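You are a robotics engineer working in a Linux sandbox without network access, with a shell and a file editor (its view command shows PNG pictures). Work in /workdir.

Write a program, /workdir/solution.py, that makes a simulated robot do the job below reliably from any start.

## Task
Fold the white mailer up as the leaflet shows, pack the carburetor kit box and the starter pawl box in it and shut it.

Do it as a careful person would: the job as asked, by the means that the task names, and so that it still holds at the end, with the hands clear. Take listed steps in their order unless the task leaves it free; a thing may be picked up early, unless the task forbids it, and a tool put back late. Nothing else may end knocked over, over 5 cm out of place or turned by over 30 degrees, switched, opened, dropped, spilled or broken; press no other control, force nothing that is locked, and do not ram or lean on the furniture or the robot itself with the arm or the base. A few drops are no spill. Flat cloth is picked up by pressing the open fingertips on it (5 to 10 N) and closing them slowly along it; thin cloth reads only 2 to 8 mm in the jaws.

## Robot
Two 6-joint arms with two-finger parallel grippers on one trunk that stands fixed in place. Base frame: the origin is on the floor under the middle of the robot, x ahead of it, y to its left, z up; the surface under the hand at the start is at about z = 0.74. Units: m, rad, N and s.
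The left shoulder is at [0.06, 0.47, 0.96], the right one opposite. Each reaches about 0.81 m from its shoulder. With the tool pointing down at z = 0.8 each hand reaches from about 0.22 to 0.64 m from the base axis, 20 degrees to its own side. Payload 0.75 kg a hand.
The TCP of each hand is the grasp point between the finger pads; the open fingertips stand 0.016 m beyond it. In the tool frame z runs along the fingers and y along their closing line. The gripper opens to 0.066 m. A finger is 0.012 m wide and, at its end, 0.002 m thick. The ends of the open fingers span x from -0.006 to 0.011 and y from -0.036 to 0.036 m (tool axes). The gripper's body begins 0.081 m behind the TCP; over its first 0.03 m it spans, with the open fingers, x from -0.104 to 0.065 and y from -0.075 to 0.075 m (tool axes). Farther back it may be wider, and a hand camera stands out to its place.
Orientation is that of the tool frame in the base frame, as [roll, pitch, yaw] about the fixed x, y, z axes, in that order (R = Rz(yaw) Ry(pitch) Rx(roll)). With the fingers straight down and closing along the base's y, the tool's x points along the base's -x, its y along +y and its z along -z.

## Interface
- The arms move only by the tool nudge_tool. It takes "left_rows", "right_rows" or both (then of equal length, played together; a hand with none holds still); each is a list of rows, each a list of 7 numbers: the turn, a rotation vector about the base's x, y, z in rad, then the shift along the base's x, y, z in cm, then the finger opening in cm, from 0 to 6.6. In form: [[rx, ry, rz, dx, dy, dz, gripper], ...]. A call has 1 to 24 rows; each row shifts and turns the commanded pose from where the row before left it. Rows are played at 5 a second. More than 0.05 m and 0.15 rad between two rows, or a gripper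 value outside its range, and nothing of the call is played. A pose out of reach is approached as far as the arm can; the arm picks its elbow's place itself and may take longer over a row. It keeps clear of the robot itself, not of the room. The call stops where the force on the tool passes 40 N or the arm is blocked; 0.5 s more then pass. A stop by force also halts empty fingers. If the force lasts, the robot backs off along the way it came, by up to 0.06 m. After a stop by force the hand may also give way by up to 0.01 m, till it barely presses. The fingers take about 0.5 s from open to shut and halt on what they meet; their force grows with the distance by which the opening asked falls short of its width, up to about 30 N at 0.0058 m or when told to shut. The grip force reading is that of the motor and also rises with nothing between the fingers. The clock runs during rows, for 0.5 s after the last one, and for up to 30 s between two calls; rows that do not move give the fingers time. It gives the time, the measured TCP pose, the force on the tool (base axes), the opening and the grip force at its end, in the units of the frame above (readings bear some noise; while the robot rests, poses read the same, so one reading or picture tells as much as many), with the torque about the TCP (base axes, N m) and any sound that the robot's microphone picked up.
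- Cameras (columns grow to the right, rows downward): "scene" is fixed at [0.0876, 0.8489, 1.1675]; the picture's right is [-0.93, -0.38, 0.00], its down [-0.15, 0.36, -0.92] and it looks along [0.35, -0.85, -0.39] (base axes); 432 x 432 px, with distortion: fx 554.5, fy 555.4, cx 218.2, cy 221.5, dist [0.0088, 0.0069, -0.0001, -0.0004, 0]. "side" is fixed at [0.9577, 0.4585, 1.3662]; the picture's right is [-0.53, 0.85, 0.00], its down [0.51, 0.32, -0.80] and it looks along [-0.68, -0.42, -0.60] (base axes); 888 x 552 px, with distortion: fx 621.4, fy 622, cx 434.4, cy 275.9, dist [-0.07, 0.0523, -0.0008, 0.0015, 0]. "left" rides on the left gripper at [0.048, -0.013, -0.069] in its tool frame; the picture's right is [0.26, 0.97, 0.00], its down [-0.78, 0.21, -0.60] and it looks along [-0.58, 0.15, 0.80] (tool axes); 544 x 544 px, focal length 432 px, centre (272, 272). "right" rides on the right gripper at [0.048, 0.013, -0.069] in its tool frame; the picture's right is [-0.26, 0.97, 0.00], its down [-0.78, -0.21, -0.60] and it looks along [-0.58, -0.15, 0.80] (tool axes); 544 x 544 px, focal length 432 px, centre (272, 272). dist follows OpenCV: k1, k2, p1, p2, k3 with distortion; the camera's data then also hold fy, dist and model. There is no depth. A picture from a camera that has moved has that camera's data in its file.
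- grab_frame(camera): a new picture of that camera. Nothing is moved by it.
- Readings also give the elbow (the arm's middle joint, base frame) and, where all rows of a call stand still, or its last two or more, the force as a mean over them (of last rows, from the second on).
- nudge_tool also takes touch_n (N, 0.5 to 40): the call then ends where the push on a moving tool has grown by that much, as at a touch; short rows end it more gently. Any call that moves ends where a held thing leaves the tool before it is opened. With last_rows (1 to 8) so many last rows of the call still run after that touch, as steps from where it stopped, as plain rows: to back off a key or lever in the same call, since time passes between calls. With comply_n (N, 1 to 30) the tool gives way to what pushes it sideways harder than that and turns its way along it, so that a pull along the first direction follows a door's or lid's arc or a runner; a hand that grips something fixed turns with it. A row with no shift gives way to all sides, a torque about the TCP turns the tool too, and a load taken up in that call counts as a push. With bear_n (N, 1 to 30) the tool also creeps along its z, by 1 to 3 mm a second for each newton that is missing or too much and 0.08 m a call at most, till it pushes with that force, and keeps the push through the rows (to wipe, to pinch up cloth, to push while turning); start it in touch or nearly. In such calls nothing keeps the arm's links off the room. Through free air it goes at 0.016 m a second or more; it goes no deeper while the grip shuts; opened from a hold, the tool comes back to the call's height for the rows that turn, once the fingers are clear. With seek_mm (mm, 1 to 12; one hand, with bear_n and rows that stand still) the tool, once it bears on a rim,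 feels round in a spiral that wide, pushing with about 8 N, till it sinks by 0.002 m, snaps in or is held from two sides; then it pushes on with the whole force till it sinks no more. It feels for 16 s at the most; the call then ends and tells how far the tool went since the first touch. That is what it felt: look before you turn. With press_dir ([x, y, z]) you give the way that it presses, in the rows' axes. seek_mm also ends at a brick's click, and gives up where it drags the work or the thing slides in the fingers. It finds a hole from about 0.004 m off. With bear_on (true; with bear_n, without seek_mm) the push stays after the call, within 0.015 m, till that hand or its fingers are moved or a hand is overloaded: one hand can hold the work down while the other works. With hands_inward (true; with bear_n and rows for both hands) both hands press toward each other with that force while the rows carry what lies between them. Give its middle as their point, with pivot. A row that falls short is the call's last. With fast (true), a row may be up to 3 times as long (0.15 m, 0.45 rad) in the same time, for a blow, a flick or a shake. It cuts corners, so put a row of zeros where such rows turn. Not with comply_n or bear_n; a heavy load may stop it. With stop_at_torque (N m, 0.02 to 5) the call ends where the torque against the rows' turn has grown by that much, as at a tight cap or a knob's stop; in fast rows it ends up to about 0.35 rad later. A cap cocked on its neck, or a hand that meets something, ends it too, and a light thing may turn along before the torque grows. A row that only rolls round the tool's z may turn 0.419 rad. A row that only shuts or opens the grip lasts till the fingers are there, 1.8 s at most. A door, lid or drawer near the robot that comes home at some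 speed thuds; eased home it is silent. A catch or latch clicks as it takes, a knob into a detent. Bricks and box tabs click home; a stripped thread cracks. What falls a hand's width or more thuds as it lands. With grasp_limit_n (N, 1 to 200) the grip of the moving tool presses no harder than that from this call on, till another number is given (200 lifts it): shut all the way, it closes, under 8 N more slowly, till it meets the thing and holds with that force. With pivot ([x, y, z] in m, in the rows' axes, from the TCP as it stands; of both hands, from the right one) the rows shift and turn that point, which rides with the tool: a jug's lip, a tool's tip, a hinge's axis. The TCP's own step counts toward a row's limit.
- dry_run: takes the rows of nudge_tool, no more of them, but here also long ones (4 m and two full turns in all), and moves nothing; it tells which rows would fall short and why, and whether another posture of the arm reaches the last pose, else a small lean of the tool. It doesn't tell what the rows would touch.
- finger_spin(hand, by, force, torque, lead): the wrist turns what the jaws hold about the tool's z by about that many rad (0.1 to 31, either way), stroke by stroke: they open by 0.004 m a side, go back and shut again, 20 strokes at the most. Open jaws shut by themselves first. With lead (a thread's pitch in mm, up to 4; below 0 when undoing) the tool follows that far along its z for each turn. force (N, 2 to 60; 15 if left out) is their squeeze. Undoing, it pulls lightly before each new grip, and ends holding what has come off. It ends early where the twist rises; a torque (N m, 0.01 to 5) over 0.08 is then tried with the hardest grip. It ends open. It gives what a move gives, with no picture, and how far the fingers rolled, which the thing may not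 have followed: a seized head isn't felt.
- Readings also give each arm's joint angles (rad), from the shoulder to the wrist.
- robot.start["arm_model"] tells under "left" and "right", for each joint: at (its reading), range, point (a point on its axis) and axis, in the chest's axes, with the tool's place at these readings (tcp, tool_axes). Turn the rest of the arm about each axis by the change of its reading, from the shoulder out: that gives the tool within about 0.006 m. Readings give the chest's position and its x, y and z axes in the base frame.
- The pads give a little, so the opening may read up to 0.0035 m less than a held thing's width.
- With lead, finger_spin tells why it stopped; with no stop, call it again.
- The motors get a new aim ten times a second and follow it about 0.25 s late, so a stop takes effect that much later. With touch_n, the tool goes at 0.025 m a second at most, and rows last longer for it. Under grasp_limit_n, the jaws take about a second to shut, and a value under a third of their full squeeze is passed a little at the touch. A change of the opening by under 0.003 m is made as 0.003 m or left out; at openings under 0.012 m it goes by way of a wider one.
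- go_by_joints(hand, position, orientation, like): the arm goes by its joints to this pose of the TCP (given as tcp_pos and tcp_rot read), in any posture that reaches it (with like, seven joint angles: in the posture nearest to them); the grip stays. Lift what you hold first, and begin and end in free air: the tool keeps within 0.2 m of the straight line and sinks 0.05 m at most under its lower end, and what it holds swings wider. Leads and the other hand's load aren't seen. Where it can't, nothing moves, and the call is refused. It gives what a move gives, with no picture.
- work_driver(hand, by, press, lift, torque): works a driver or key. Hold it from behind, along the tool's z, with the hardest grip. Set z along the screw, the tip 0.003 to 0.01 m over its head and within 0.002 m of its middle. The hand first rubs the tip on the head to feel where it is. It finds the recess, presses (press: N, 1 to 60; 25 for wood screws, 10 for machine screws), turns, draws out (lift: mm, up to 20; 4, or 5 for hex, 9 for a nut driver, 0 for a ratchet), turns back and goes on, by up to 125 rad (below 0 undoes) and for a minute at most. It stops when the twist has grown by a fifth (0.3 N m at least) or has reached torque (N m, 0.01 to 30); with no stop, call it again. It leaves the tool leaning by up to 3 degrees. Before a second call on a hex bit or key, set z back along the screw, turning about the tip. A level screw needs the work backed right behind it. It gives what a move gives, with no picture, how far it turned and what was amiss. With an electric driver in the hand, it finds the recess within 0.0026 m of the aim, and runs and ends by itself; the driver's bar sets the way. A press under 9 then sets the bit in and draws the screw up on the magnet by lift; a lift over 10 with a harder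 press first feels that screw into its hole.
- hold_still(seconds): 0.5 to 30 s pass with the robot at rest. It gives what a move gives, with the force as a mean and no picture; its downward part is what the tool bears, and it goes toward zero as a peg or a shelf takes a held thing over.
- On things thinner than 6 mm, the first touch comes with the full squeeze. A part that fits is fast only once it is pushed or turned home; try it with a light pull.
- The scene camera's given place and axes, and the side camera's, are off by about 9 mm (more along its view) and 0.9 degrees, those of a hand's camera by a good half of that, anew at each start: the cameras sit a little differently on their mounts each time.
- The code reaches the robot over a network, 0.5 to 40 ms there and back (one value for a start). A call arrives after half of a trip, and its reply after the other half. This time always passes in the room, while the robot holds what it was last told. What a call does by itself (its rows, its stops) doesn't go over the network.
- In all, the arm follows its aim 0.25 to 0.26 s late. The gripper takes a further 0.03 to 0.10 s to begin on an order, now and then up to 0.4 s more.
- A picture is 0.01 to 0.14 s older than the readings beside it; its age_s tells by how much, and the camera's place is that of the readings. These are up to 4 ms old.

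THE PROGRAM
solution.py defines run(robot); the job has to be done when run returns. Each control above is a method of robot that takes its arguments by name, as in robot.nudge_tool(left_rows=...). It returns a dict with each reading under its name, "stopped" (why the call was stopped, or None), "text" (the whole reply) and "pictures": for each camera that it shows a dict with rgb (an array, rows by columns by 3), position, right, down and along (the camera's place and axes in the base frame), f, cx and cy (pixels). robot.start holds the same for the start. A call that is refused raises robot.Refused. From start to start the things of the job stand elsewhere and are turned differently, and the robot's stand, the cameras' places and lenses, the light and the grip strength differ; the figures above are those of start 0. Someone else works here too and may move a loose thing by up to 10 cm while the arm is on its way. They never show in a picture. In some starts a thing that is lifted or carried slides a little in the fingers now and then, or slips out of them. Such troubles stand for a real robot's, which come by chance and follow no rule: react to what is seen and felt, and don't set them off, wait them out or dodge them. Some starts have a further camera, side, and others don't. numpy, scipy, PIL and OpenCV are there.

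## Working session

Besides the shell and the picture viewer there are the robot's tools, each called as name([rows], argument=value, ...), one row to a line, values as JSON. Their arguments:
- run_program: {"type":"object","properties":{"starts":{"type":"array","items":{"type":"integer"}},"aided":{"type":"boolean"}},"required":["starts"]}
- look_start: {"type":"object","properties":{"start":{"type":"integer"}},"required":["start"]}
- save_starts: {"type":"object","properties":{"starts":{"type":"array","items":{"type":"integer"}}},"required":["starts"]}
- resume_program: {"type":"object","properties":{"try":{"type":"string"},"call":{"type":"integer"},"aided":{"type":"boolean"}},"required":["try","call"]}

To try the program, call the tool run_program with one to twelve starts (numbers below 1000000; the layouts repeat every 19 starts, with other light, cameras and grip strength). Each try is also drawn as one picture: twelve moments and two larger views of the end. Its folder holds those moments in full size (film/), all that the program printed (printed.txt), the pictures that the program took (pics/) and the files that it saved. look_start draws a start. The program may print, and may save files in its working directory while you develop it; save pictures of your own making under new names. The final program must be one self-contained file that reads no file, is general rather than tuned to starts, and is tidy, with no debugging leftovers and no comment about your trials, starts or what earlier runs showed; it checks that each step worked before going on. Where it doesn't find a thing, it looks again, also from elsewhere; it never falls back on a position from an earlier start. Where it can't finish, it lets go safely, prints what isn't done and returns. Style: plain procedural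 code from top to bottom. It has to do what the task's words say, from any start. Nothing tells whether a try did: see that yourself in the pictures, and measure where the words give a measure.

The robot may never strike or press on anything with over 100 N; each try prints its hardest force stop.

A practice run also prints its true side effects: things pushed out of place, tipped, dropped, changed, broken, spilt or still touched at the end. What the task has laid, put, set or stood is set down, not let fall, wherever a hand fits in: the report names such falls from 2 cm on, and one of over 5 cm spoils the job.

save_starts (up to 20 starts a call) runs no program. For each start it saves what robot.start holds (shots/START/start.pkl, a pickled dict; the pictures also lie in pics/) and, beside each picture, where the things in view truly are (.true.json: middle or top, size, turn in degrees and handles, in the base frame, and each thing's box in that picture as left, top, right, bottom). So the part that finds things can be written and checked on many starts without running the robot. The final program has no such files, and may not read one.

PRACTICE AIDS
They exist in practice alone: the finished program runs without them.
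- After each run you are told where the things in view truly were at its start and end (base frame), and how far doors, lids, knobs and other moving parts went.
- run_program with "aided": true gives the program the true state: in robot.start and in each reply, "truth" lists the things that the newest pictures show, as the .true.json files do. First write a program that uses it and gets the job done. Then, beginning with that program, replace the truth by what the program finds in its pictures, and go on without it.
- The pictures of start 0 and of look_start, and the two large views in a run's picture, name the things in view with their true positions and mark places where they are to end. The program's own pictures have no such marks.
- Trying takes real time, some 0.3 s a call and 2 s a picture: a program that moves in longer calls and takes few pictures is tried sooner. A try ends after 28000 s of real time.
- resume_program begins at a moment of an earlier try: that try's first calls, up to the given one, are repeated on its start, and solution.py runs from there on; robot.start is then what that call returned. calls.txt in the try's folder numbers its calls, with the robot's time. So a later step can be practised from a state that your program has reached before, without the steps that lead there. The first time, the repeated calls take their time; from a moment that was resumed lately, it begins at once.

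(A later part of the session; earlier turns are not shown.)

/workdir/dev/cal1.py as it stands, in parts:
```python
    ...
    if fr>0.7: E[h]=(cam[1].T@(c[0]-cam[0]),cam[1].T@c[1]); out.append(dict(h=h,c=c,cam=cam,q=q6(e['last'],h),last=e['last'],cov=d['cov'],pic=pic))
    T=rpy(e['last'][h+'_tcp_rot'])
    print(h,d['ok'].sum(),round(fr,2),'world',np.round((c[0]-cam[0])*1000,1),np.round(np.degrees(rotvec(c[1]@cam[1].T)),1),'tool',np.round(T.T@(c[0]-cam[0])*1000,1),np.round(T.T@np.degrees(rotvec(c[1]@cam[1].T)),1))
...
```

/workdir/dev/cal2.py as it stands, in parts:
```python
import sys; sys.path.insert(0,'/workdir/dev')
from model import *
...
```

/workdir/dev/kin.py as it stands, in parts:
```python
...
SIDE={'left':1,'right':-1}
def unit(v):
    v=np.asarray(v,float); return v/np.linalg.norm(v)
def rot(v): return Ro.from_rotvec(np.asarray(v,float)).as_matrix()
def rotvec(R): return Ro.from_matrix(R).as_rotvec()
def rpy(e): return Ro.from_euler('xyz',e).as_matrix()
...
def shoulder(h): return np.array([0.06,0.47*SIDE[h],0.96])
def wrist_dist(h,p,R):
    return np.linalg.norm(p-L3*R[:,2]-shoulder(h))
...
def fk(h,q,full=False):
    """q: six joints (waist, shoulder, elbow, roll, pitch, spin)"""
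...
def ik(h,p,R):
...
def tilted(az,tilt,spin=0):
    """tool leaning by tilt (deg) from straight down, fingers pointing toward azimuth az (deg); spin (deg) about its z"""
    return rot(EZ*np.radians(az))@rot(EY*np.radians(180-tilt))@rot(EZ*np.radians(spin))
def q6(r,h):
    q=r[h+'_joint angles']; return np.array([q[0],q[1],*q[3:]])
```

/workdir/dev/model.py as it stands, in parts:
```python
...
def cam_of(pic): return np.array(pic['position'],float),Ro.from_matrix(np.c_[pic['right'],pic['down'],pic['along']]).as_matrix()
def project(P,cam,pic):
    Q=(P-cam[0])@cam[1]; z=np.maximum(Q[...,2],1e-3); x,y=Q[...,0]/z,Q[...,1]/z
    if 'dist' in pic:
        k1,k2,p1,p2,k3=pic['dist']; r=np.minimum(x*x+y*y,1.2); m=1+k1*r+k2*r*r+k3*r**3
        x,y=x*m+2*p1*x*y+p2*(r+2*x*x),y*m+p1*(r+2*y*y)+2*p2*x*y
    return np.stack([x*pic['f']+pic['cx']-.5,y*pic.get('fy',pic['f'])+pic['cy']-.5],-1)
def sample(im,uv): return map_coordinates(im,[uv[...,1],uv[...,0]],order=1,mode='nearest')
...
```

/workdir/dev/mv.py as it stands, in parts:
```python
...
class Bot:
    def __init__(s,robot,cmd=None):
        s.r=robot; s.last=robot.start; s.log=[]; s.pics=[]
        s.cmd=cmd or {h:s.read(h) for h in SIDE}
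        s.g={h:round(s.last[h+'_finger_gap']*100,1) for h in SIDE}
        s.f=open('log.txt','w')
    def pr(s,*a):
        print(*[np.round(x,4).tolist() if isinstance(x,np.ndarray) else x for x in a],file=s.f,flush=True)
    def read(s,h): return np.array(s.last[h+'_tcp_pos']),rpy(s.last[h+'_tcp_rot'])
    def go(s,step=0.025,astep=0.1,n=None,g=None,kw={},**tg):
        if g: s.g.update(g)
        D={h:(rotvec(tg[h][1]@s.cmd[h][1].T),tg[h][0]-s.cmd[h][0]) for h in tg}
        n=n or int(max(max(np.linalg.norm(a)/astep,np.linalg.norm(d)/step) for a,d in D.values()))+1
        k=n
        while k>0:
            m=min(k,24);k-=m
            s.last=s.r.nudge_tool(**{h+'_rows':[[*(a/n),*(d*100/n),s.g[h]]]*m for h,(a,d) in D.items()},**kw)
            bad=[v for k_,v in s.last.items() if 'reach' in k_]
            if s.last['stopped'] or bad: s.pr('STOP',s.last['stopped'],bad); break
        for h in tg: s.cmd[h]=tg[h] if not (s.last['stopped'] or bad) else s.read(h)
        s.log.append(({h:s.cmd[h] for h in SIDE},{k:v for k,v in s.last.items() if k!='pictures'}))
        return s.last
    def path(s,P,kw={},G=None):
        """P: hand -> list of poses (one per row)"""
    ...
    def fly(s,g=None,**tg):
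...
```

View /workdir/pics/m.png

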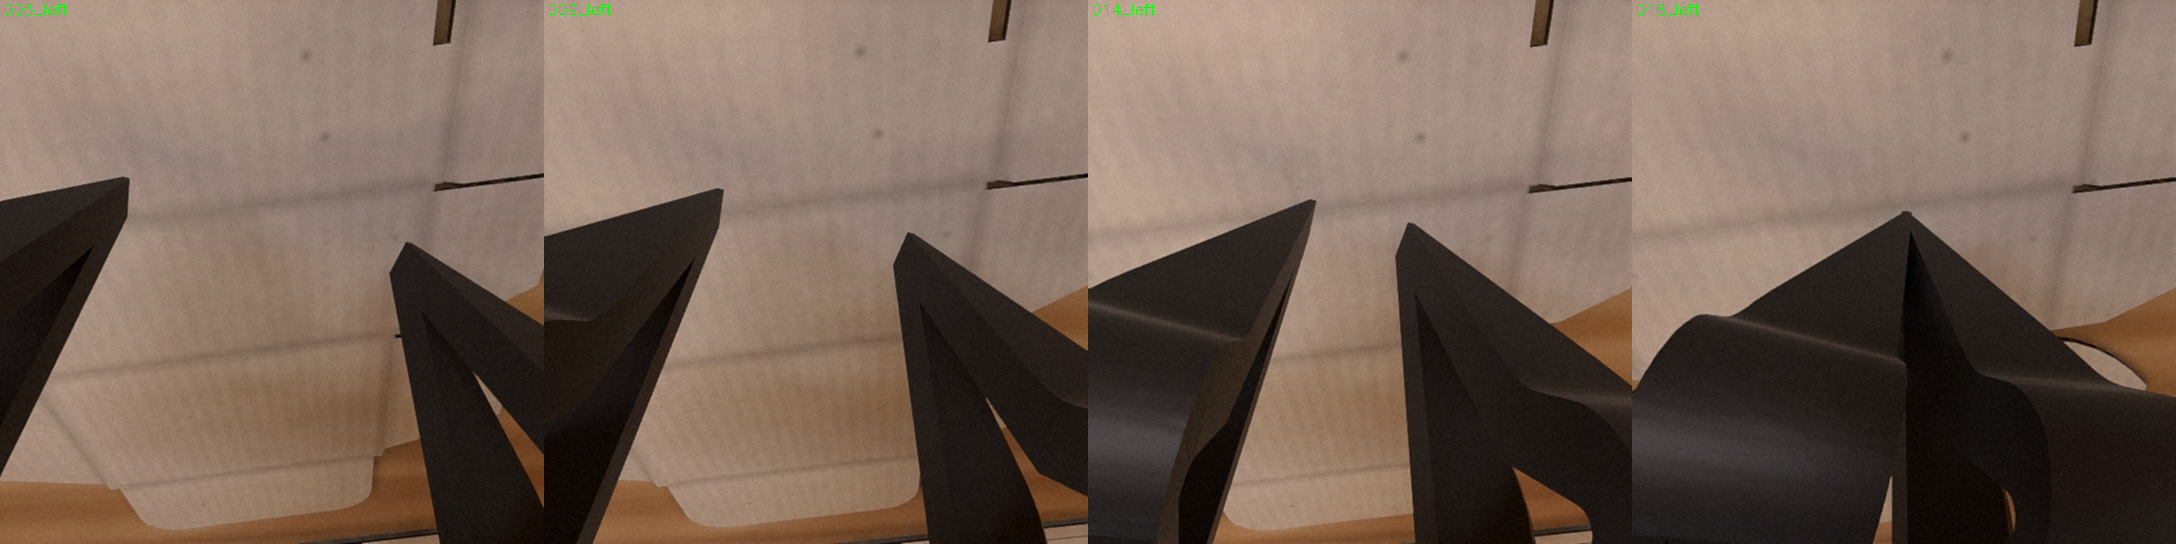

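```bash
cd /workdir; cat > dev/fing.py <<'EOF'
import sys; sys.path.insert(0,'/workdir/dev')
from model import *
import pickle
np.set_printoptions(suppress=True,linewidth=200)
obs=[]
D=pickle.load(open('/workdir/runs/006_start15/data.pkl','rb'))
def mount(pic,last,h):
    p,R=np.array(last[h+'_tcp_pos']),rpy(last[h+'_tcp_rot']); c=cam_of(pic)
    return R.T@(c[0]-p),R.T@c[1]
for e in D['pics']:
    if e['tag']=='finger' and e['last'][e['cam']+'_finger_gap']>0.015: obs.append(dict(key=(15,e['cam']),pic=e['pic'],gap=e['last'][e['cam']+'_finger_gap'],m=mount(e['pic'],e['last'],e['cam'])))
for i in range(19):
    s=pickle.load(open(f'/workdir/shots/{i}/start.pkl','rb'))
    for h in SIDE: obs.append(dict(key=(i,h),pic=s['pictures'][h],gap=0.066,m=mount(s['pictures'][h],s,h)))
print([ (o['gap']) for o in obs[:10]])
for h in SIDE:
    M=[o['m'] for o in obs if o['key'][1]==h]; print(h,np.mean([m[0] for m in M],0),np.std([m[0] for m in M],0),Ro.from_matrix([m[1] for m in M]).mean().as_matrix().T.round(4), set(o['pic']['f'] for o in obs))
keys=sorted(set(o['key'] for o in obs))
def segs(g,gap,s):
    x0,x1,t0,xa,xb,tb,y0,y1=g*1e-3; z=0.016;u=z-0.04
    V=np.array([[x1,y0+t0,z],[xb,tb,u],[x1,y0,z],[x0,y0,z],[xa,y1,u]]); V[:,1]=s*(V[:,1]+gap/2)
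    return [(V[0],V[1],1,np.linspace(.05,.8,12)),(V[2],V[3],-1,np.linspace(.15,.85,6)),(V[3],V[4],-1,np.linspace(.05,.9,12))]
def pts(o,g,x):
    cam=(o['m'][0]+x[:3]*1e-3,rot(np.radians(x[3:]))@o['m'][1]); U=[];N=[]
    for s in(-1,1):
        for a,b,sg,t in segs(g,o['gap'],s):
            uv=project(a+(b-a)*t[:,None],cam,o['pic']); d=unit(uv[-1]-uv[0]); U.append(uv);N.append(np.tile(np.array([d[1],-d[0]])*s*sg,(len(t),1)))
    return np.vstack(U),np.vstack(N)
for o in obs: o['im']=cv2.GaussianBlur(np.minimum(o['pic']['rgb'][...,0].astype('f4'),255),(0,0),0.8)
g=np.array([-4,8,1,-20,20,12,0,0.]);X=np.zeros((len(keys),6))
from scipy.sparse import lil_matrix
for r in (60,40,25,15,8,4,3):
    for o in obs:
        uv,n=pts(o,g,X[keys.index(o['key'])]); s=np.arange(-r-2,r+2.1,.5)
        v=sample(o['im'],uv[:,None]+n[:,None]*s[None,:,None]); gr=(v[:,4:]-v[:,:-4])*(v[:,:-4]<(75 if r>10 else 255))
        k=gr.argmax(1); i=np.arange(len(k)); w=np.maximum(gr-0.6*gr[i,k][:,None],0)*(np.abs(np.arange(gr.shape[1])-k[:,None])<5)
        o['t']=uv+n*((w*s[2:-2]).sum(1)/(w.sum(1)+1e-9))[:,None]; o['n']=n; o['w']=(gr[i,k]>15)&(uv.min(1)>3)&(uv.max(1)<540)
    def f(p):
        g=p[:8];X=p[8:].reshape(-1,6)
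        return np.r_[np.concatenate([((pts(o,g,X[keys.index(o['key'])])[0]-o['t'])*o['n']).sum(1)*o['w']/max(r/6,.5) for o in obs]),(X/[3,3,3,.5,.5,.5]).ravel()]
    S=lil_matrix((len(obs)*60+X.size,8+X.size));S[:len(obs)*60,:8]=1
    for j,o in enumerate(obs): k=keys.index(o['key']);S[j*60:j*60+60,8+6*k:14+6*k]=1
    for j in range(X.size):S[len(obs)*60+j,8+j]=1
    sol=least_squares(f,np.r_[g,X.ravel()],jac_sparsity=S,loss='soft_l1',max_nfev=25); g=sol.x[:8];X=sol.x[8:].reshape(-1,6)
    print(r,g.round(2),np.median(np.abs(sol.fun)).round(2),flush=True)
print(X.mean(0).round(2),X.std(0).round(2)); print([(k,X[i].round(2)) for i,k in enumerate(keys) if k[0]==15])
ims=[]
for o in [obs[i] for i in (0,4,5,12)]:
    im=o['pic']['rgb'][...,::-1].copy()
    for u in pts(o,g,X[keys.index(o['key'])])[0]: cv2.circle(im,(int(u[0]+.5),int(u[1]+.5)),1,(0,255,0),-1)
    ims.append(im[60:460])
cv2.imwrite('/workdir/pics/m.png',np.vstack([np.hstack(ims[:2]),np.hstack(ims[2:])]))
EOF
python3 dev/fing.py
```

```text
[0.0659, 0.0551, 0.044, 0.0329, 0.0219, 0.0659, 0.0551, 0.044, 0.0329, 0.0219]
left [ 0.04778508 -0.01281845 -0.06956835] [0.0003316  0.0003954  0.00014671] [[ 0.2562  0.9666  0.0001]
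 [-0.7757  0.2057 -0.5966]
 [-0.5767  0.1528  0.8025]] {431.6}
right [ 0.04782014  0.01249146 -0.06882572] [0.00037665 0.00030747 0.00013603] [[-0.256   0.9667  0.0001]
 [-0.7756 -0.2054 -0.5969]
 [-0.577  -0.1529  0.8023]] {431.6}
60 [ -1.38   8.67   0.98 -16.33  17.22  18.76   0.31   4.27] 0.08
40 [ -1.62   8.39   1.39 -15.51  16.72  18.69   0.26   3.97] 0.05
25 [ -1.72   8.22   1.55 -15.69  16.53  19.03   0.35   4.07] 0.06
15 [ -1.74   8.19   1.58 -15.65  16.5   19.09   0.39   4.08] 0.08
8 [ -1.34   8.53   2.09 -15.6   16.58  19.7    0.06   3.98] 0.09
4 [ -1.3    8.55   2.19 -15.71  16.63  19.75   0.05   4.05] 0.15
3 [ -1.31   8.52   2.27 -15.74  16.63  19.77   0.05   4.07] 0.18
[ 0.09  0.2   0.27  0.   -0.03  0.06] [4.49 3.35 4.51 0.29 0.36 0.34]
[((15, 'left'), array([ 8.08, -0.49, -2.77, -0.47, -0.03,  0.25])), ((15, 'right'), array([ 3.95,  3.49, -2.62,  0.14,  0.17,  0.62]))]
```

View /workdir/pics/m.png

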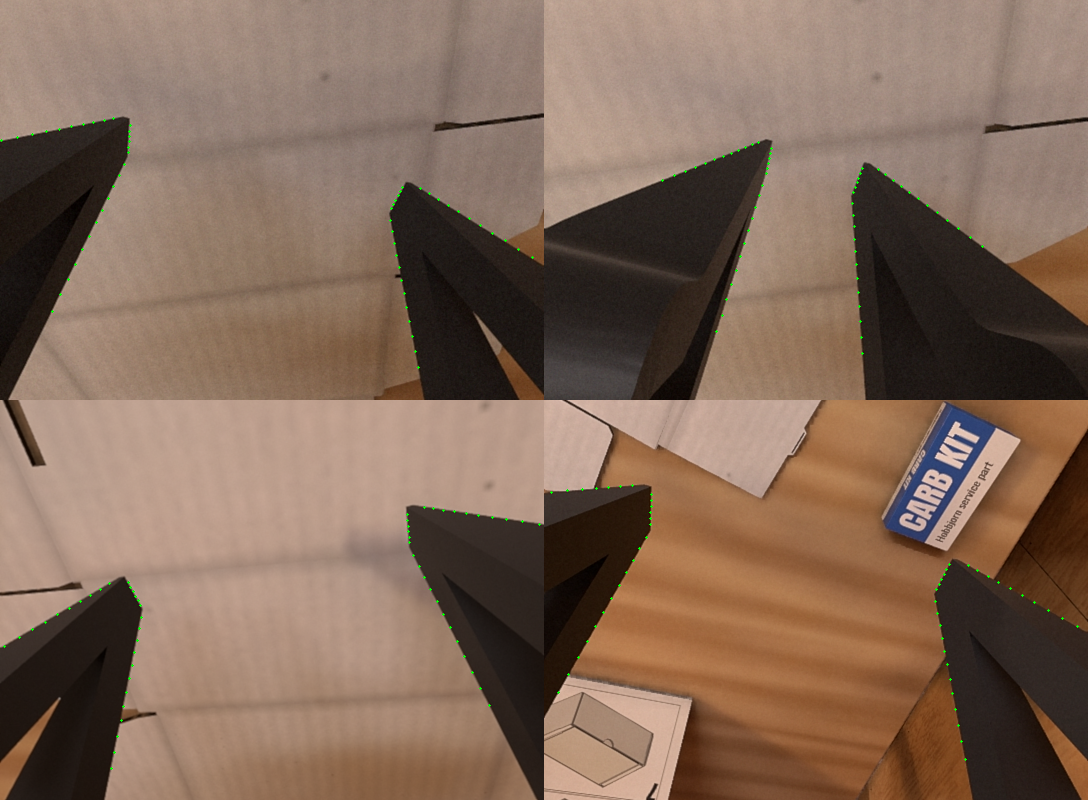

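```bash
cd /workdir; cat > dev/cal3.py <<'EOF'
import sys; sys.path.insert(0,'/workdir/dev')
from model import *
import pickle
np.set_printoptions(suppress=True,linewidth=200)
run=sys.argv[1]
pose,F=pickle.load(open(f'/workdir/runs/{run}/fits.pkl','rb'))
for a,b in zip([None]+F[:-1],F): b['dir']=np.sign(b['q']-a['q']) if a and a['h']==b['h'] else np.zeros(6)
F=[f for f in F if f['cov'][0,0]<0.003**2]
def grav(h,q):
    p,R,ax,pts=fk(h,q,True)
    ms=[(1,0.8,(pts[1]+2*pts[2])/3),(2,0.75,(pts[2]+pts[4])/2),(5,0.75,p-0.11*R[:,2]-0.012*R[:,0])]
    return np.array([sum(np.dot(np.cross(c-pts[j],[0,0,-9.81*m]),ax[j]) for k,m,c in ms if k>=j) for j in range(6)])
for f in F:
    f['g']=grav(f['h'],f['q']); h=f['h']; p,R=np.array(f['last'][h+'_tcp_pos']),rpy(f['last'][h+'_tcp_rot'])
    f['W']=np.linalg.inv(np.linalg.cholesky(f['cov']+np.diag([2e-4**2]*3+[7e-4**2]*3)))
    f['fk']=fk(h,f['q'],True)
    if f is F[0] or f is F[-1]: print('fk-read',(f['fk'][0]-p)*1e3,np.degrees(rotvec(f['fk'][1]@R.T)),R.T@(f['cam'][0]-p))
blocks=dict(dq=[.02]*3+[.06]*3,cam=[.005]*3+[.008]*3,sag=[.003]*3+[.05]*3,base=[.005]*3,tilt=[.01]*2,dir=[.005]*6,sgn=[.005]*6,sin=[.03]*6,gain=[.02]*6)
def true_cam(f,x):
    h=f['h'];q=f['q'];p,R=f['fk'][:2]
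    dq=x['dq']+x['sag']*f['g']+x['dir']*f['dir']+x['sgn']*np.tanh(f['g']/0.02)+x['gain']*(q-[.9,.5,1.4,0,1,0])
    p2,R2=fk(h,q+dq); T=rot([*x['tilt'],0]); p2=shoulder(h)+T@(p2-shoulder(h))+x['base']; R2=T@R2
    dR=R2@R.T
    return p2+dR@(f['cam'][0]-p)+R2@x['cam'][:3],R2@rot(x['cam'][3:])@R2.T@dR@f['cam'][1],p2
for use in (['dq','cam'],['dq','cam','base'],['dq','cam','tilt'],['dq','cam','base','dir'],['dq','cam','base','sgn'],['dq','cam','base','gain'],['dq','cam','base','sag']):
  print(use)
  for h in SIDE:
    def unpack(X):
        x={k:np.zeros(len(v)) for k,v in blocks.items()};i=0
        for k in use: n=len(blocks[k]);x[k]=X[i:i+n]*blocks[k];i+=n
        return x
    def res(X):
        x=unpack(X);out=[]
        for f in F:
            if f['h']!=h: continue
            cp,cR,p2=true_cam(f,x); e=np.r_[cp-f['c'][0],rotvec(cR@f['c'][1].T)]
            out.append(f['W']@e); f['e']=e; f['tcp']=e[:3]+np.cross(e[3:],p2-cp)
        return np.r_[np.concatenate(out),X]
    s=least_squares(res,np.zeros(sum(len(blocks[k]) for k in use)),loss='soft_l1'); res(s.x); x=unpack(s.x)
    E=np.array([np.r_[f['tcp']*1e3,np.degrees(f['e'][3:])] for f in F if f['h']==h])
    print('  ',h,round(s.cost),np.median(np.abs(E),0).round(2),{k:(x[k]*1e3).round(1).tolist() for k in use if k!='cam'})
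EOF
python3 dev/cal3.py 005_start15
```

```text
fk-read [ 0.41961935 -0.17958845 -0.38916768] [ 0.09521025  0.04581299 -0.07980943] [ 0.04769922 -0.01194561 -0.06986578]
fk-read [-0.02044181  0.09417015 -0.19853129] [-0.03356696  0.0298405   0.05678829] [ 0.04824831  0.0130297  -0.06862811]
['dq', 'cam']
   left 176 [0.69 0.89 0.85 0.18 0.11 0.15] {'dq': [8.8, 22.4, -23.8, -56.5, 36.6, -90.3]}
   right 201 [0.54 1.75 1.18 0.19 0.1  0.15] {'dq': [-6.0, 20.9, -28.7, -18.8, 53.2, -13.9]}
['dq', 'cam', 'base']
   left 118 [0.66 0.9  0.78 0.16 0.11 0.12] {'dq': [19.8, 12.7, -3.2, -56.2, 28.9, -80.2], 'base': [7.5, -0.4, 3.8]}
   right 100 [0.65 1.22 0.7  0.12 0.13 0.1 ] {'dq': [8.9, 1.7, 7.6, -18.9, 37.0, 0.8], 'base': [10.9, 0.3, 3.5]}
['dq', 'cam', 'tilt']
   left 174 [0.73 0.83 0.85 0.19 0.12 0.16] {'dq': [8.8, 29.7, -23.9, -57.3, 35.7, -90.1], 'tilt': [-6.2, -2.5]}
   right 198 [0.47 1.85 1.28 0.18 0.11 0.15] {'dq': [-5.8, 26.9, -27.3, -21.9, 51.8, -12.4], 'tilt': [6.9, -1.7]}
['dq', 'cam', 'base', 'dir']
   left 113 [0.63 0.87 0.75 0.16 0.1  0.13] {'dq': [20.0, 16.4, -6.5, -56.2, 28.6, -80.3], 'base': [7.3, 0.0, 3.6], 'dir': [-0.5, -0.3, -0.0, 0.0, -0.1, -0.5]}
   right 97 [0.69 0.95 0.71 0.15 0.15 0.09] {'dq': [9.4, 1.2, 9.6, -18.8, 35.7, 1.4], 'base': [11.4, 0.4, 4.5], 'dir': [-0.1, 0.4, 0.7, -0.2, 0.6, -0.3]}
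['dq', 'cam', 'base', 'sgn']
   left 114 [0.71 0.9  0.84 0.16 0.12 0.11] {'dq': [20.0, 10.3, -1.6, -56.0, 28.2, -80.6], 'base': [7.8, -0.7, 4.0], 'sgn': [0.0, 0.6, -0.1, 0.8, 1.5, 1.5]}
   right 97 [0.68 1.1  0.69 0.12 0.13 0.11] {'dq': [9.1, 0.8, 8.3, -18.4, 36.9, 1.3], 'base': [11.2, 0.5, 4.0], 'sgn': [0.0, 0.1, 0.5, 1.4, 0.6, 0.2]}
['dq', 'cam', 'base', 'gain']
   left 97 [0.63 0.77 0.81 0.12 0.1  0.11] {'dq': [19.2, 29.5, -14.4, -56.0, 24.5, -81.6], 'base': [5.5, 1.5, 8.6], 'gain': [-6.8, -10.5, -2.7, -2.2, -2.0, -0.2]}
   right 95 [0.63 1.08 0.76 0.11 0.12 0.12] {'dq': [9.1, 8.5, 0.3, -18.8, 37.0, 1.4], 'base': [10.0, -0.9, 4.1], 'gain': [-4.8, -0.9, 2.6, -1.9, 4.3, -0.2]}
['dq', 'cam', 'base', 'sag']
   left 105 [0.7  0.93 0.89 0.13 0.1  0.12] {'dq': [18.3, 34.7, -20.1, -56.1, 24.7, -82.1], 'base': [5.8, 0.5, 8.7], 'sag': [0.0, -1.7, 3.7, 5.8, 1.4, 1.4]}
   right 97 [0.64 1.12 0.65 0.12 0.14 0.1 ] {'dq': [8.8, 5.7, -1.0, -18.3, 34.6, 0.8], 'base': [10.9, 0.3, 5.9], 'sag': [0.0, -0.3, 3.1, 8.4, 3.7, -10.6]}
```

```bash
cd /workdir; cat > solution.py <<'EOF'
import sys
sys.path.insert(0,'/workdir/dev')
from mv import *
def run(robot):
    b=Bot(robot); rng=np.random.default_rng(0)
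    for h in SIDE:
        s=SIDE[h]; p,R=np.array([0.33,0.33*s,0.95]),tilted(-20*s,0)
        b.last=robot.go_by_joints(hand=h,position=p.tolist(),orientation=Ro.from_matrix(R).as_euler('xyz').tolist()); b.cmd[h]=(p,R)
        b.pr(b.last['text'] if s>0 else '')
    out=[]
    for k in range(70):
        if k%10==0:
            tg={h:(np.array([rng.uniform(0.27,0.45),SIDE[h]*rng.uniform(0.1,0.25),rng.uniform(0.8,0.88)]),tilted(-SIDE[h]*rng.uniform(30,100),rng.uniform(25,50),rng.uniform(-90,90))) for h in SIDE}
            q0={h:ik(h,*b.cmd[h]) for h in SIDE}
            b.fly(**tg)
        else:
            q0={h:ik(h,*b.cmd[h]) for h in SIDE}
            tg={h:fk(h,q0[h]+rng.choice([-1,1],6)*rng.uniform(0,1,6)*[.03,.05,.08,.08,.08,.08]) for h in SIDE}
            if min(t[0][2] for t in tg.values())<0.79 or min(t[0][1]*SIDE[h] for h,t in tg.items())<0.08 or max(wrist_dist(h,*t) for h,t in tg.items())>0.59: continue
            b.go(step=0.008,**tg)
        r1=b.last; b.go(n=2,**tg)
        for h in SIDE: out.append((h,q0[h],ik(h,*b.cmd[h]),q6(r1,h),q6(b.last,h)))
    pickle.dump(out,open('fric.pkl','wb'))
EOF
```

```text
(no output)
```

run_program(starts=[15,1])

```text
start 15: the program ran to its end; ended at 195 s after 127 calls; force stops 0; side effects: none; picture: runs/007_start15/film.png
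truly, at the start (base frame, m): white mailer middle [0.347, -0.027, 0.741], turned -86.0 degrees; carburetor kit box middle [0.329, 0.338, 0.749], turned 42.0 degrees; white mailer inside top [0.351, -0.026, 0.743], turned -86.0 degrees; starter pawl box middle [0.292, -0.367, 0.75], turned -39.0 degrees; white mailer right wall top middle [0.358, -0.187, 0.741], turned to -0.0 degrees (shut 90.0, open 0.0); white mailer right outer wall middle [0.356, -0.149, 0.741], turned to -0.0 degrees (shut 90.0, open 0.0); white mailer right inner wall middle [0.361, -0.224, 0.741], turned to -0.0 degrees (shut 90.0, open 0.0); white mailer right back ear middle [0.439, -0.128, 0.741], turned to 0.0 degrees (shut 90.0, open 0.0); white mailer right front ear middle [0.27, -0.14, 0.741], turned to -0.0 degrees (shut 90.0, open 0.0); white mailer right lid wing middle [0.523, -0.117, 0.741], turned to 0.0 degrees (shut 90.0, open 0.0); white mailer left wall top middle [0.335, 0.134, 0.741], turned to -0.0 degrees (shut 90.0, open 0.0); white mailer left inner wall middle [0.333, 0.171, 0.741], turned to -0.0 degrees (shut 90.0, open 0.0); white mailer left outer wall middle [0.338, 0.096, 0.741], turned to -0.0 degrees (shut 90.0, open 0.0); white mailer back wall middle [0.433, -0.02, 0.741], turned to -0.0 degrees (shut 90.0, open 0.0); white mailer left front ear middle [0.255, 0.075, 0.741], turned to -0.0 degrees (shut 90.0, open 0.0); white mailer front wall middle [0.261, -0.033, 0.741], turned to 0.0 degrees (shut 90.0, open 0.0)
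truly, at the end (base frame, m): white mailer middle [0.347, -0.027, 0.741], turned -86.0 degrees; carburetor kit box middle [0.316, 0.34, 0.749], turned 49.0 degrees; white mailer inside top [0.351, -0.026, 0.743], turned -86.0 degrees; starter pawl box middle [0.292, -0.367, 0.75], turned -39.0 degrees; white mailer right wall top middle [0.358, -0.187, 0.741], turned to -0.0 degrees (shut 90.0, open 0.0); white mailer right outer wall middle [0.356, -0.149, 0.741], turned to -0.0 degrees (shut 90.0, open 0.0); white mailer right inner wall middle [0.361, -0.224, 0.741], turned to -0.0 degrees (shut 90.0, open 0.0); white mailer right front ear middle [0.27, -0.14, 0.741], turned to -0.0 degrees (shut 90.0, open 0.0); white mailer right back ear middle [0.439, -0.128, 0.741], turned to 0.0 degrees (shut 90.0, open 0.0); white mailer left back ear middle [0.424, 0.087, 0.741], turned to 0.0 degrees (shut 90.0, open 0.0); white mailer left wall top middle [0.335, 0.134, 0.741], turned to -0.0 degrees (shut 90.0, open 0.0); white mailer left inner wall middle [0.333, 0.171, 0.741], turned to -0.0 degrees (shut 90.0, open 0.0); white mailer left outer wall middle [0.338, 0.096, 0.741], turned to -0.0 degrees (shut 90.0, open 0.0); white mailer front wall middle [0.261, -0.033, 0.741], turned to 0.0 degrees (shut 90.0, open 0.0); white mailer back wall middle [0.433, -0.02, 0.741], turned to -0.0 degrees (shut 90.0, open 0.0); white mailer right lid wing middle [0.523, -0.117, 0.741], turned to 0.0 degrees (shut 90.0, open 0.0)
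truly, parts that move: white mailer right wall top turns from 90 (shut) to 0 (open) degrees: -0 at the start, -0 to -0 on the way, -0 at the end; white mailer right outer wall turns from 90 (shut) to 0 (open) degrees: -0 at the start, -0 to -0 on the way, -0 at the end; white mailer right inner wall turns from 90 (shut) to 0 (open) degrees: -0 at the start, -0 to -0 on the way, -0 at the end; white mailer right back ear turns from 90 (shut) to 0 (open) degrees: 0 at the start, 0 to 0 on the way, 0 at the end; white mailer right front ear turns from 90 (shut) to 0 (open) degrees: -0 at the start, -0 to -0 on the way, -0 at the end; white mailer right lid wing turns from 90 (shut) to 0 (open) degrees: 0 at the start, 0 to 0 on the way, 0 at the end; white mailer left wall top turns from 90 (shut) to 0 (open) degrees: -0 at the start, -0 to -0 on the way, -0 at the end; white mailer left inner wall turns from 90 (shut) to 0 (open) degrees: -0 at the start, -0 to -0 on the way, -0 at the end

start 1: the program ran to its end; ended at 196 s after 127 calls; force stops 0; side effects: none; picture: runs/007_start1/film.png
truly, at the start (base frame, m): white mailer middle [0.363, -0.087, 0.741], turned -108.0 degrees; carburetor kit box middle [0.431, 0.238, 0.749], turned 173.0 degrees; white mailer inside top [0.366, -0.088, 0.743], turned -108.0 degrees; starter pawl box middle [0.581, -0.306, 0.75], turned -151.0 degrees; white mailer left inner wall middle [0.423, 0.101, 0.741], turned to -0.0 degrees (shut 90.0, open 0.0); white mailer right back ear middle [0.41, -0.215, 0.741], turned to 0.0 degrees (shut 90.0, open 0.0); white mailer left wall top middle [0.412, 0.066, 0.741], turned to -0.0 degrees (shut 90.0, open 0.0); white mailer right lid wing middle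 [0.493, -0.236, 0.741], turned to 0.0 degrees (shut 90.0, open 0.0); white mailer left outer wall middle [0.4, 0.03, 0.741], turned to -0.0 degrees (shut 90.0, open 0.0); white mailer right outer wall middle [0.325, -0.204, 0.741], turned to -0.0 degrees (shut 90.0, open 0.0); white mailer right wall top middle [0.314, -0.24, 0.741], turned to -0.0 degrees (shut 90.0, open 0.0); white mailer left front ear middle [0.315, 0.041, 0.741], turned to -0.0 degrees (shut 90.0, open 0.0); white mailer back wall middle [0.445, -0.113, 0.741], turned to -0.0 degrees (shut 90.0, open 0.0); white mailer right inner wall middle [0.302, -0.275, 0.741], turned to -0.0 degrees (shut 90.0, open 0.0); white mailer lid middle [0.525, -0.139, 0.741], turned to -0.0 degrees (shut 90.0, open 0.0); white mailer left back ear middle [0.476, -0.01, 0.741], turned to 0.0 degrees (shut 90.0, open 0.0)
truly, at the end (base frame, m): white mailer middle [0.363, -0.087, 0.741], turned -108.0 degrees; carburetor kit box middle [0.431, 0.232, 0.749], turned 179.0 degrees; white mailer inside top [0.366, -0.088, 0.743], turned -108.0 degrees; starter pawl box middle [0.581, -0.306, 0.75], turned -151.0 degrees; white mailer right outer wall middle [0.325, -0.204, 0.741], turned to -0.0 degrees (shut 90.0, open 0.0); white mailer right back ear middle [0.41, -0.215, 0.741], turned to 0.0 degrees (shut 90.0, open 0.0); white mailer right wall top middle [0.314, -0.24, 0.741], turned to -0.0 degrees (shut 90.0, open 0.0); white mailer right inner wall middle [0.302, -0.275, 0.741], turned to -0.0 degrees (shut 90.0, open 0.0); white mailer right front ear middle [0.249, -0.164, 0.741], turned to -0.0 degrees (shut 90.0, open 0.0); white mailer back wall middle [0.445, -0.113, 0.741], turned to -0.0 degrees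 (shut 90.0, open 0.0); white mailer right lid wing middle [0.493, -0.236, 0.741], turned to 0.0 degrees (shut 90.0, open 0.0); white mailer front wall middle [0.281, -0.061, 0.741], turned to 0.0 degrees (shut 90.0, open 0.0); white mailer left inner wall middle [0.423, 0.101, 0.741], turned to -0.0 degrees (shut 90.0, open 0.0); white mailer left wall top middle [0.412, 0.066, 0.741], turned to -0.0 degrees (shut 90.0, open 0.0); white mailer lid middle [0.525, -0.139, 0.741], turned to -0.0 degrees (shut 90.0, open 0.0); white mailer left outer wall middle [0.4, 0.03, 0.741], turned to -0.0 degrees (shut 90.0, open 0.0)
truly, parts that move: white mailer left inner wall turns from 90 (shut) to 0 (open) degrees: -0 at the start, -0 to -0 on the way, -0 at the end; white mailer right back ear turns from 90 (shut) to 0 (open) degrees: 0 at the start, 0 to 0 on the way, 0 at the end; white mailer left wall top turns from 90 (shut) to 0 (open) degrees: -0 at the start, -0 to -0 on the way, -0 at the end; white mailer right lid wing turns from 90 (shut) to 0 (open) degrees: 0 at the start, 0 to 0 on the way, 0 at the end; white mailer left outer wall turns from 90 (shut) to 0 (open) degrees: -0 at the start, -0 to -0 on the way, -0 at the end; white mailer right outer wall turns from 90 (shut) to 0 (open) degrees: -0 at the start, -0 to -0 on the way, -0 at the end; white mailer right wall top turns from 90 (shut) to 0 (open) degrees: -0 at the start, -0 to -0 on the way, -0 at the end; white mailer left front ear turns from 90 (shut) to 0 (open) degrees: -0 at the start, -0 to -0 on the way, -0 at the end
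```

```bash
cd /workdir; head -5 runs/007_start15/log.txt | cut -c1-200; grep STOP runs/007_*/log.txt; cat > dev/fric.py <<'EOF'
import sys; sys.path.insert(0,'/workdir/dev')
from model import *
import pickle
np.set_printoptions(suppress=True,linewidth=200)
for run in ('007_start15','007_start1'):
  out=pickle.load(open(f'/workdir/runs/{run}/fric.pkl','rb'))
  for h in SIDE:
    A=np.array([o[1:] for o in out if o[0]==h]); q0,q1,r1,r2=A.transpose(1,0,2)
    mv=np.diff(r2,axis=0,prepend=r2[:1]); print(run,h,'settle',(np.abs(r2-r1).mean(0)*1e3).round(1),(np.abs(r2-r1).max(0)*1e3).round(1))
    for j in range(6):
        e=(r2-q1)[:,j]*1e3; e1=(r1-q1)[:,j]*1e3
        up=mv[:,j]>0.006; dn=mv[:,j]<-0.006
        print('   ',j,'up %.1f+-%.1f dn %.1f+-%.1f'%(e[up].mean(),e[up].std(),e[dn].mean(),e[dn].std()),' first: up %.1f+-%.1f dn %.1f+-%.1f'%(e1[up].mean(),e1[up].std(),e1[dn].mean(),e1[dn].std()))
EOF
python3 dev/fric.py
```

```text
t: 1.6
left_tcp_pos: [0.329, 0.3287, 0.9434]
left_tcp_rot: [3.136, -0.025, 2.796]
left_wrist_force: [5.8, -4.2, -0.2]
left_torque: [0.04, 0.04, 0.03]
007_start15 left settle [0.2 0.4 0.6 2.4 0.8 1.5] [ 2.  2.  4. 20.  5. 12.]
    0 up -2.0+-3.2 dn 6.4+-5.1  first: up -2.3+-3.2 dn 6.7+-4.8
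    1 up 6.3+-4.3 dn 25.2+-4.8  first: up 6.1+-4.5 dn 25.8+-4.7
    2 up 1.4+-3.5 dn 12.9+-4.9  first: up 0.8+-3.4 dn 13.7+-5.0
    3 up -4.2+-18.5 dn -4.9+-23.2  first: up -5.1+-18.2 dn -3.9+-23.1
    4 up -4.6+-5.1 dn -0.4+-4.5  first: up -5.4+-5.1 dn 0.3+-4.7
    5 up 1.5+-17.0 dn 1.1+-30.7  first: up 1.0+-17.7 dn 1.9+-30.7
007_start15 right settle [0.4 0.5 0.5 1.5 0.9 0.9] [ 4.  2.  2. 13.  7. 14.]
    0 up -3.6+-3.0 dn 5.0+-3.6  first: up -4.3+-3.1 dn 5.3+-3.7
    1 up 4.1+-2.9 dn 23.0+-3.7  first: up 3.6+-2.9 dn 23.5+-3.8
    2 up 0.9+-2.9 dn 14.4+-3.3  first: up 0.3+-3.1 dn 14.9+-2.9
    3 up -8.5+-6.2 dn -5.8+-8.8  first: up -9.0+-6.4 dn -4.6+-9.3
    4 up -5.3+-6.0 dn -1.7+-4.9  first: up -5.6+-5.8 dn -0.8+-4.8
    5 up 1.4+-11.4 dn 6.3+-8.3  first: up 1.3+-11.7 dn 7.2+-8.8
007_start1 left settle [0.4 0.4 0.7 3.3 0.7 2.1] [ 5.  2.  3. 23.  7. 14.]
    0 up -2.8+-2.7 dn 6.8+-2.7  first: up -3.2+-2.9 dn 7.3+-2.9
    1 up 5.7+-2.3 dn 24.8+-3.7  first: up 5.3+-2.2 dn 25.3+-3.7
    2 up 1.8+-3.1 dn 13.6+-4.3  first: up 1.2+-3.3 dn 14.4+-4.3
    3 up -1.9+-14.9 dn 1.0+-17.5  first: up -1.9+-16.3 dn 1.9+-17.9
    4 up -4.8+-3.7 dn -0.4+-3.9  first: up -5.3+-3.7 dn 0.1+-3.8
    5 up -5.2+-9.3 dn 2.4+-22.4  first: up -5.5+-9.7 dn 1.9+-23.3
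007_start1 right settle [0.2 0.6 0.7 1.4 0.6 0.5] [2. 4. 2. 7. 5. 5.]
    0 up -4.1+-2.9 dn 4.0+-3.4  first: up -4.3+-3.0 dn 4.3+-3.2
    1 up 4.0+-2.7 dn 21.8+-3.5  first: up 3.3+-2.8 dn 22.5+-3.2
    2 up 0.9+-3.1 dn 15.1+-2.5  first: up 0.3+-3.0 dn 15.9+-2.5
    3 up -10.5+-12.1 dn -6.4+-9.1  first: up -10.7+-11.8 dn -5.5+-8.9
    4 up -4.2+-4.8 dn -0.9+-5.1  first: up -4.6+-4.9 dn -0.5+-5.2
    5 up 3.1+-10.7 dn 6.4+-7.3  first: up 2.6+-10.2 dn 6.5+-7.3
```

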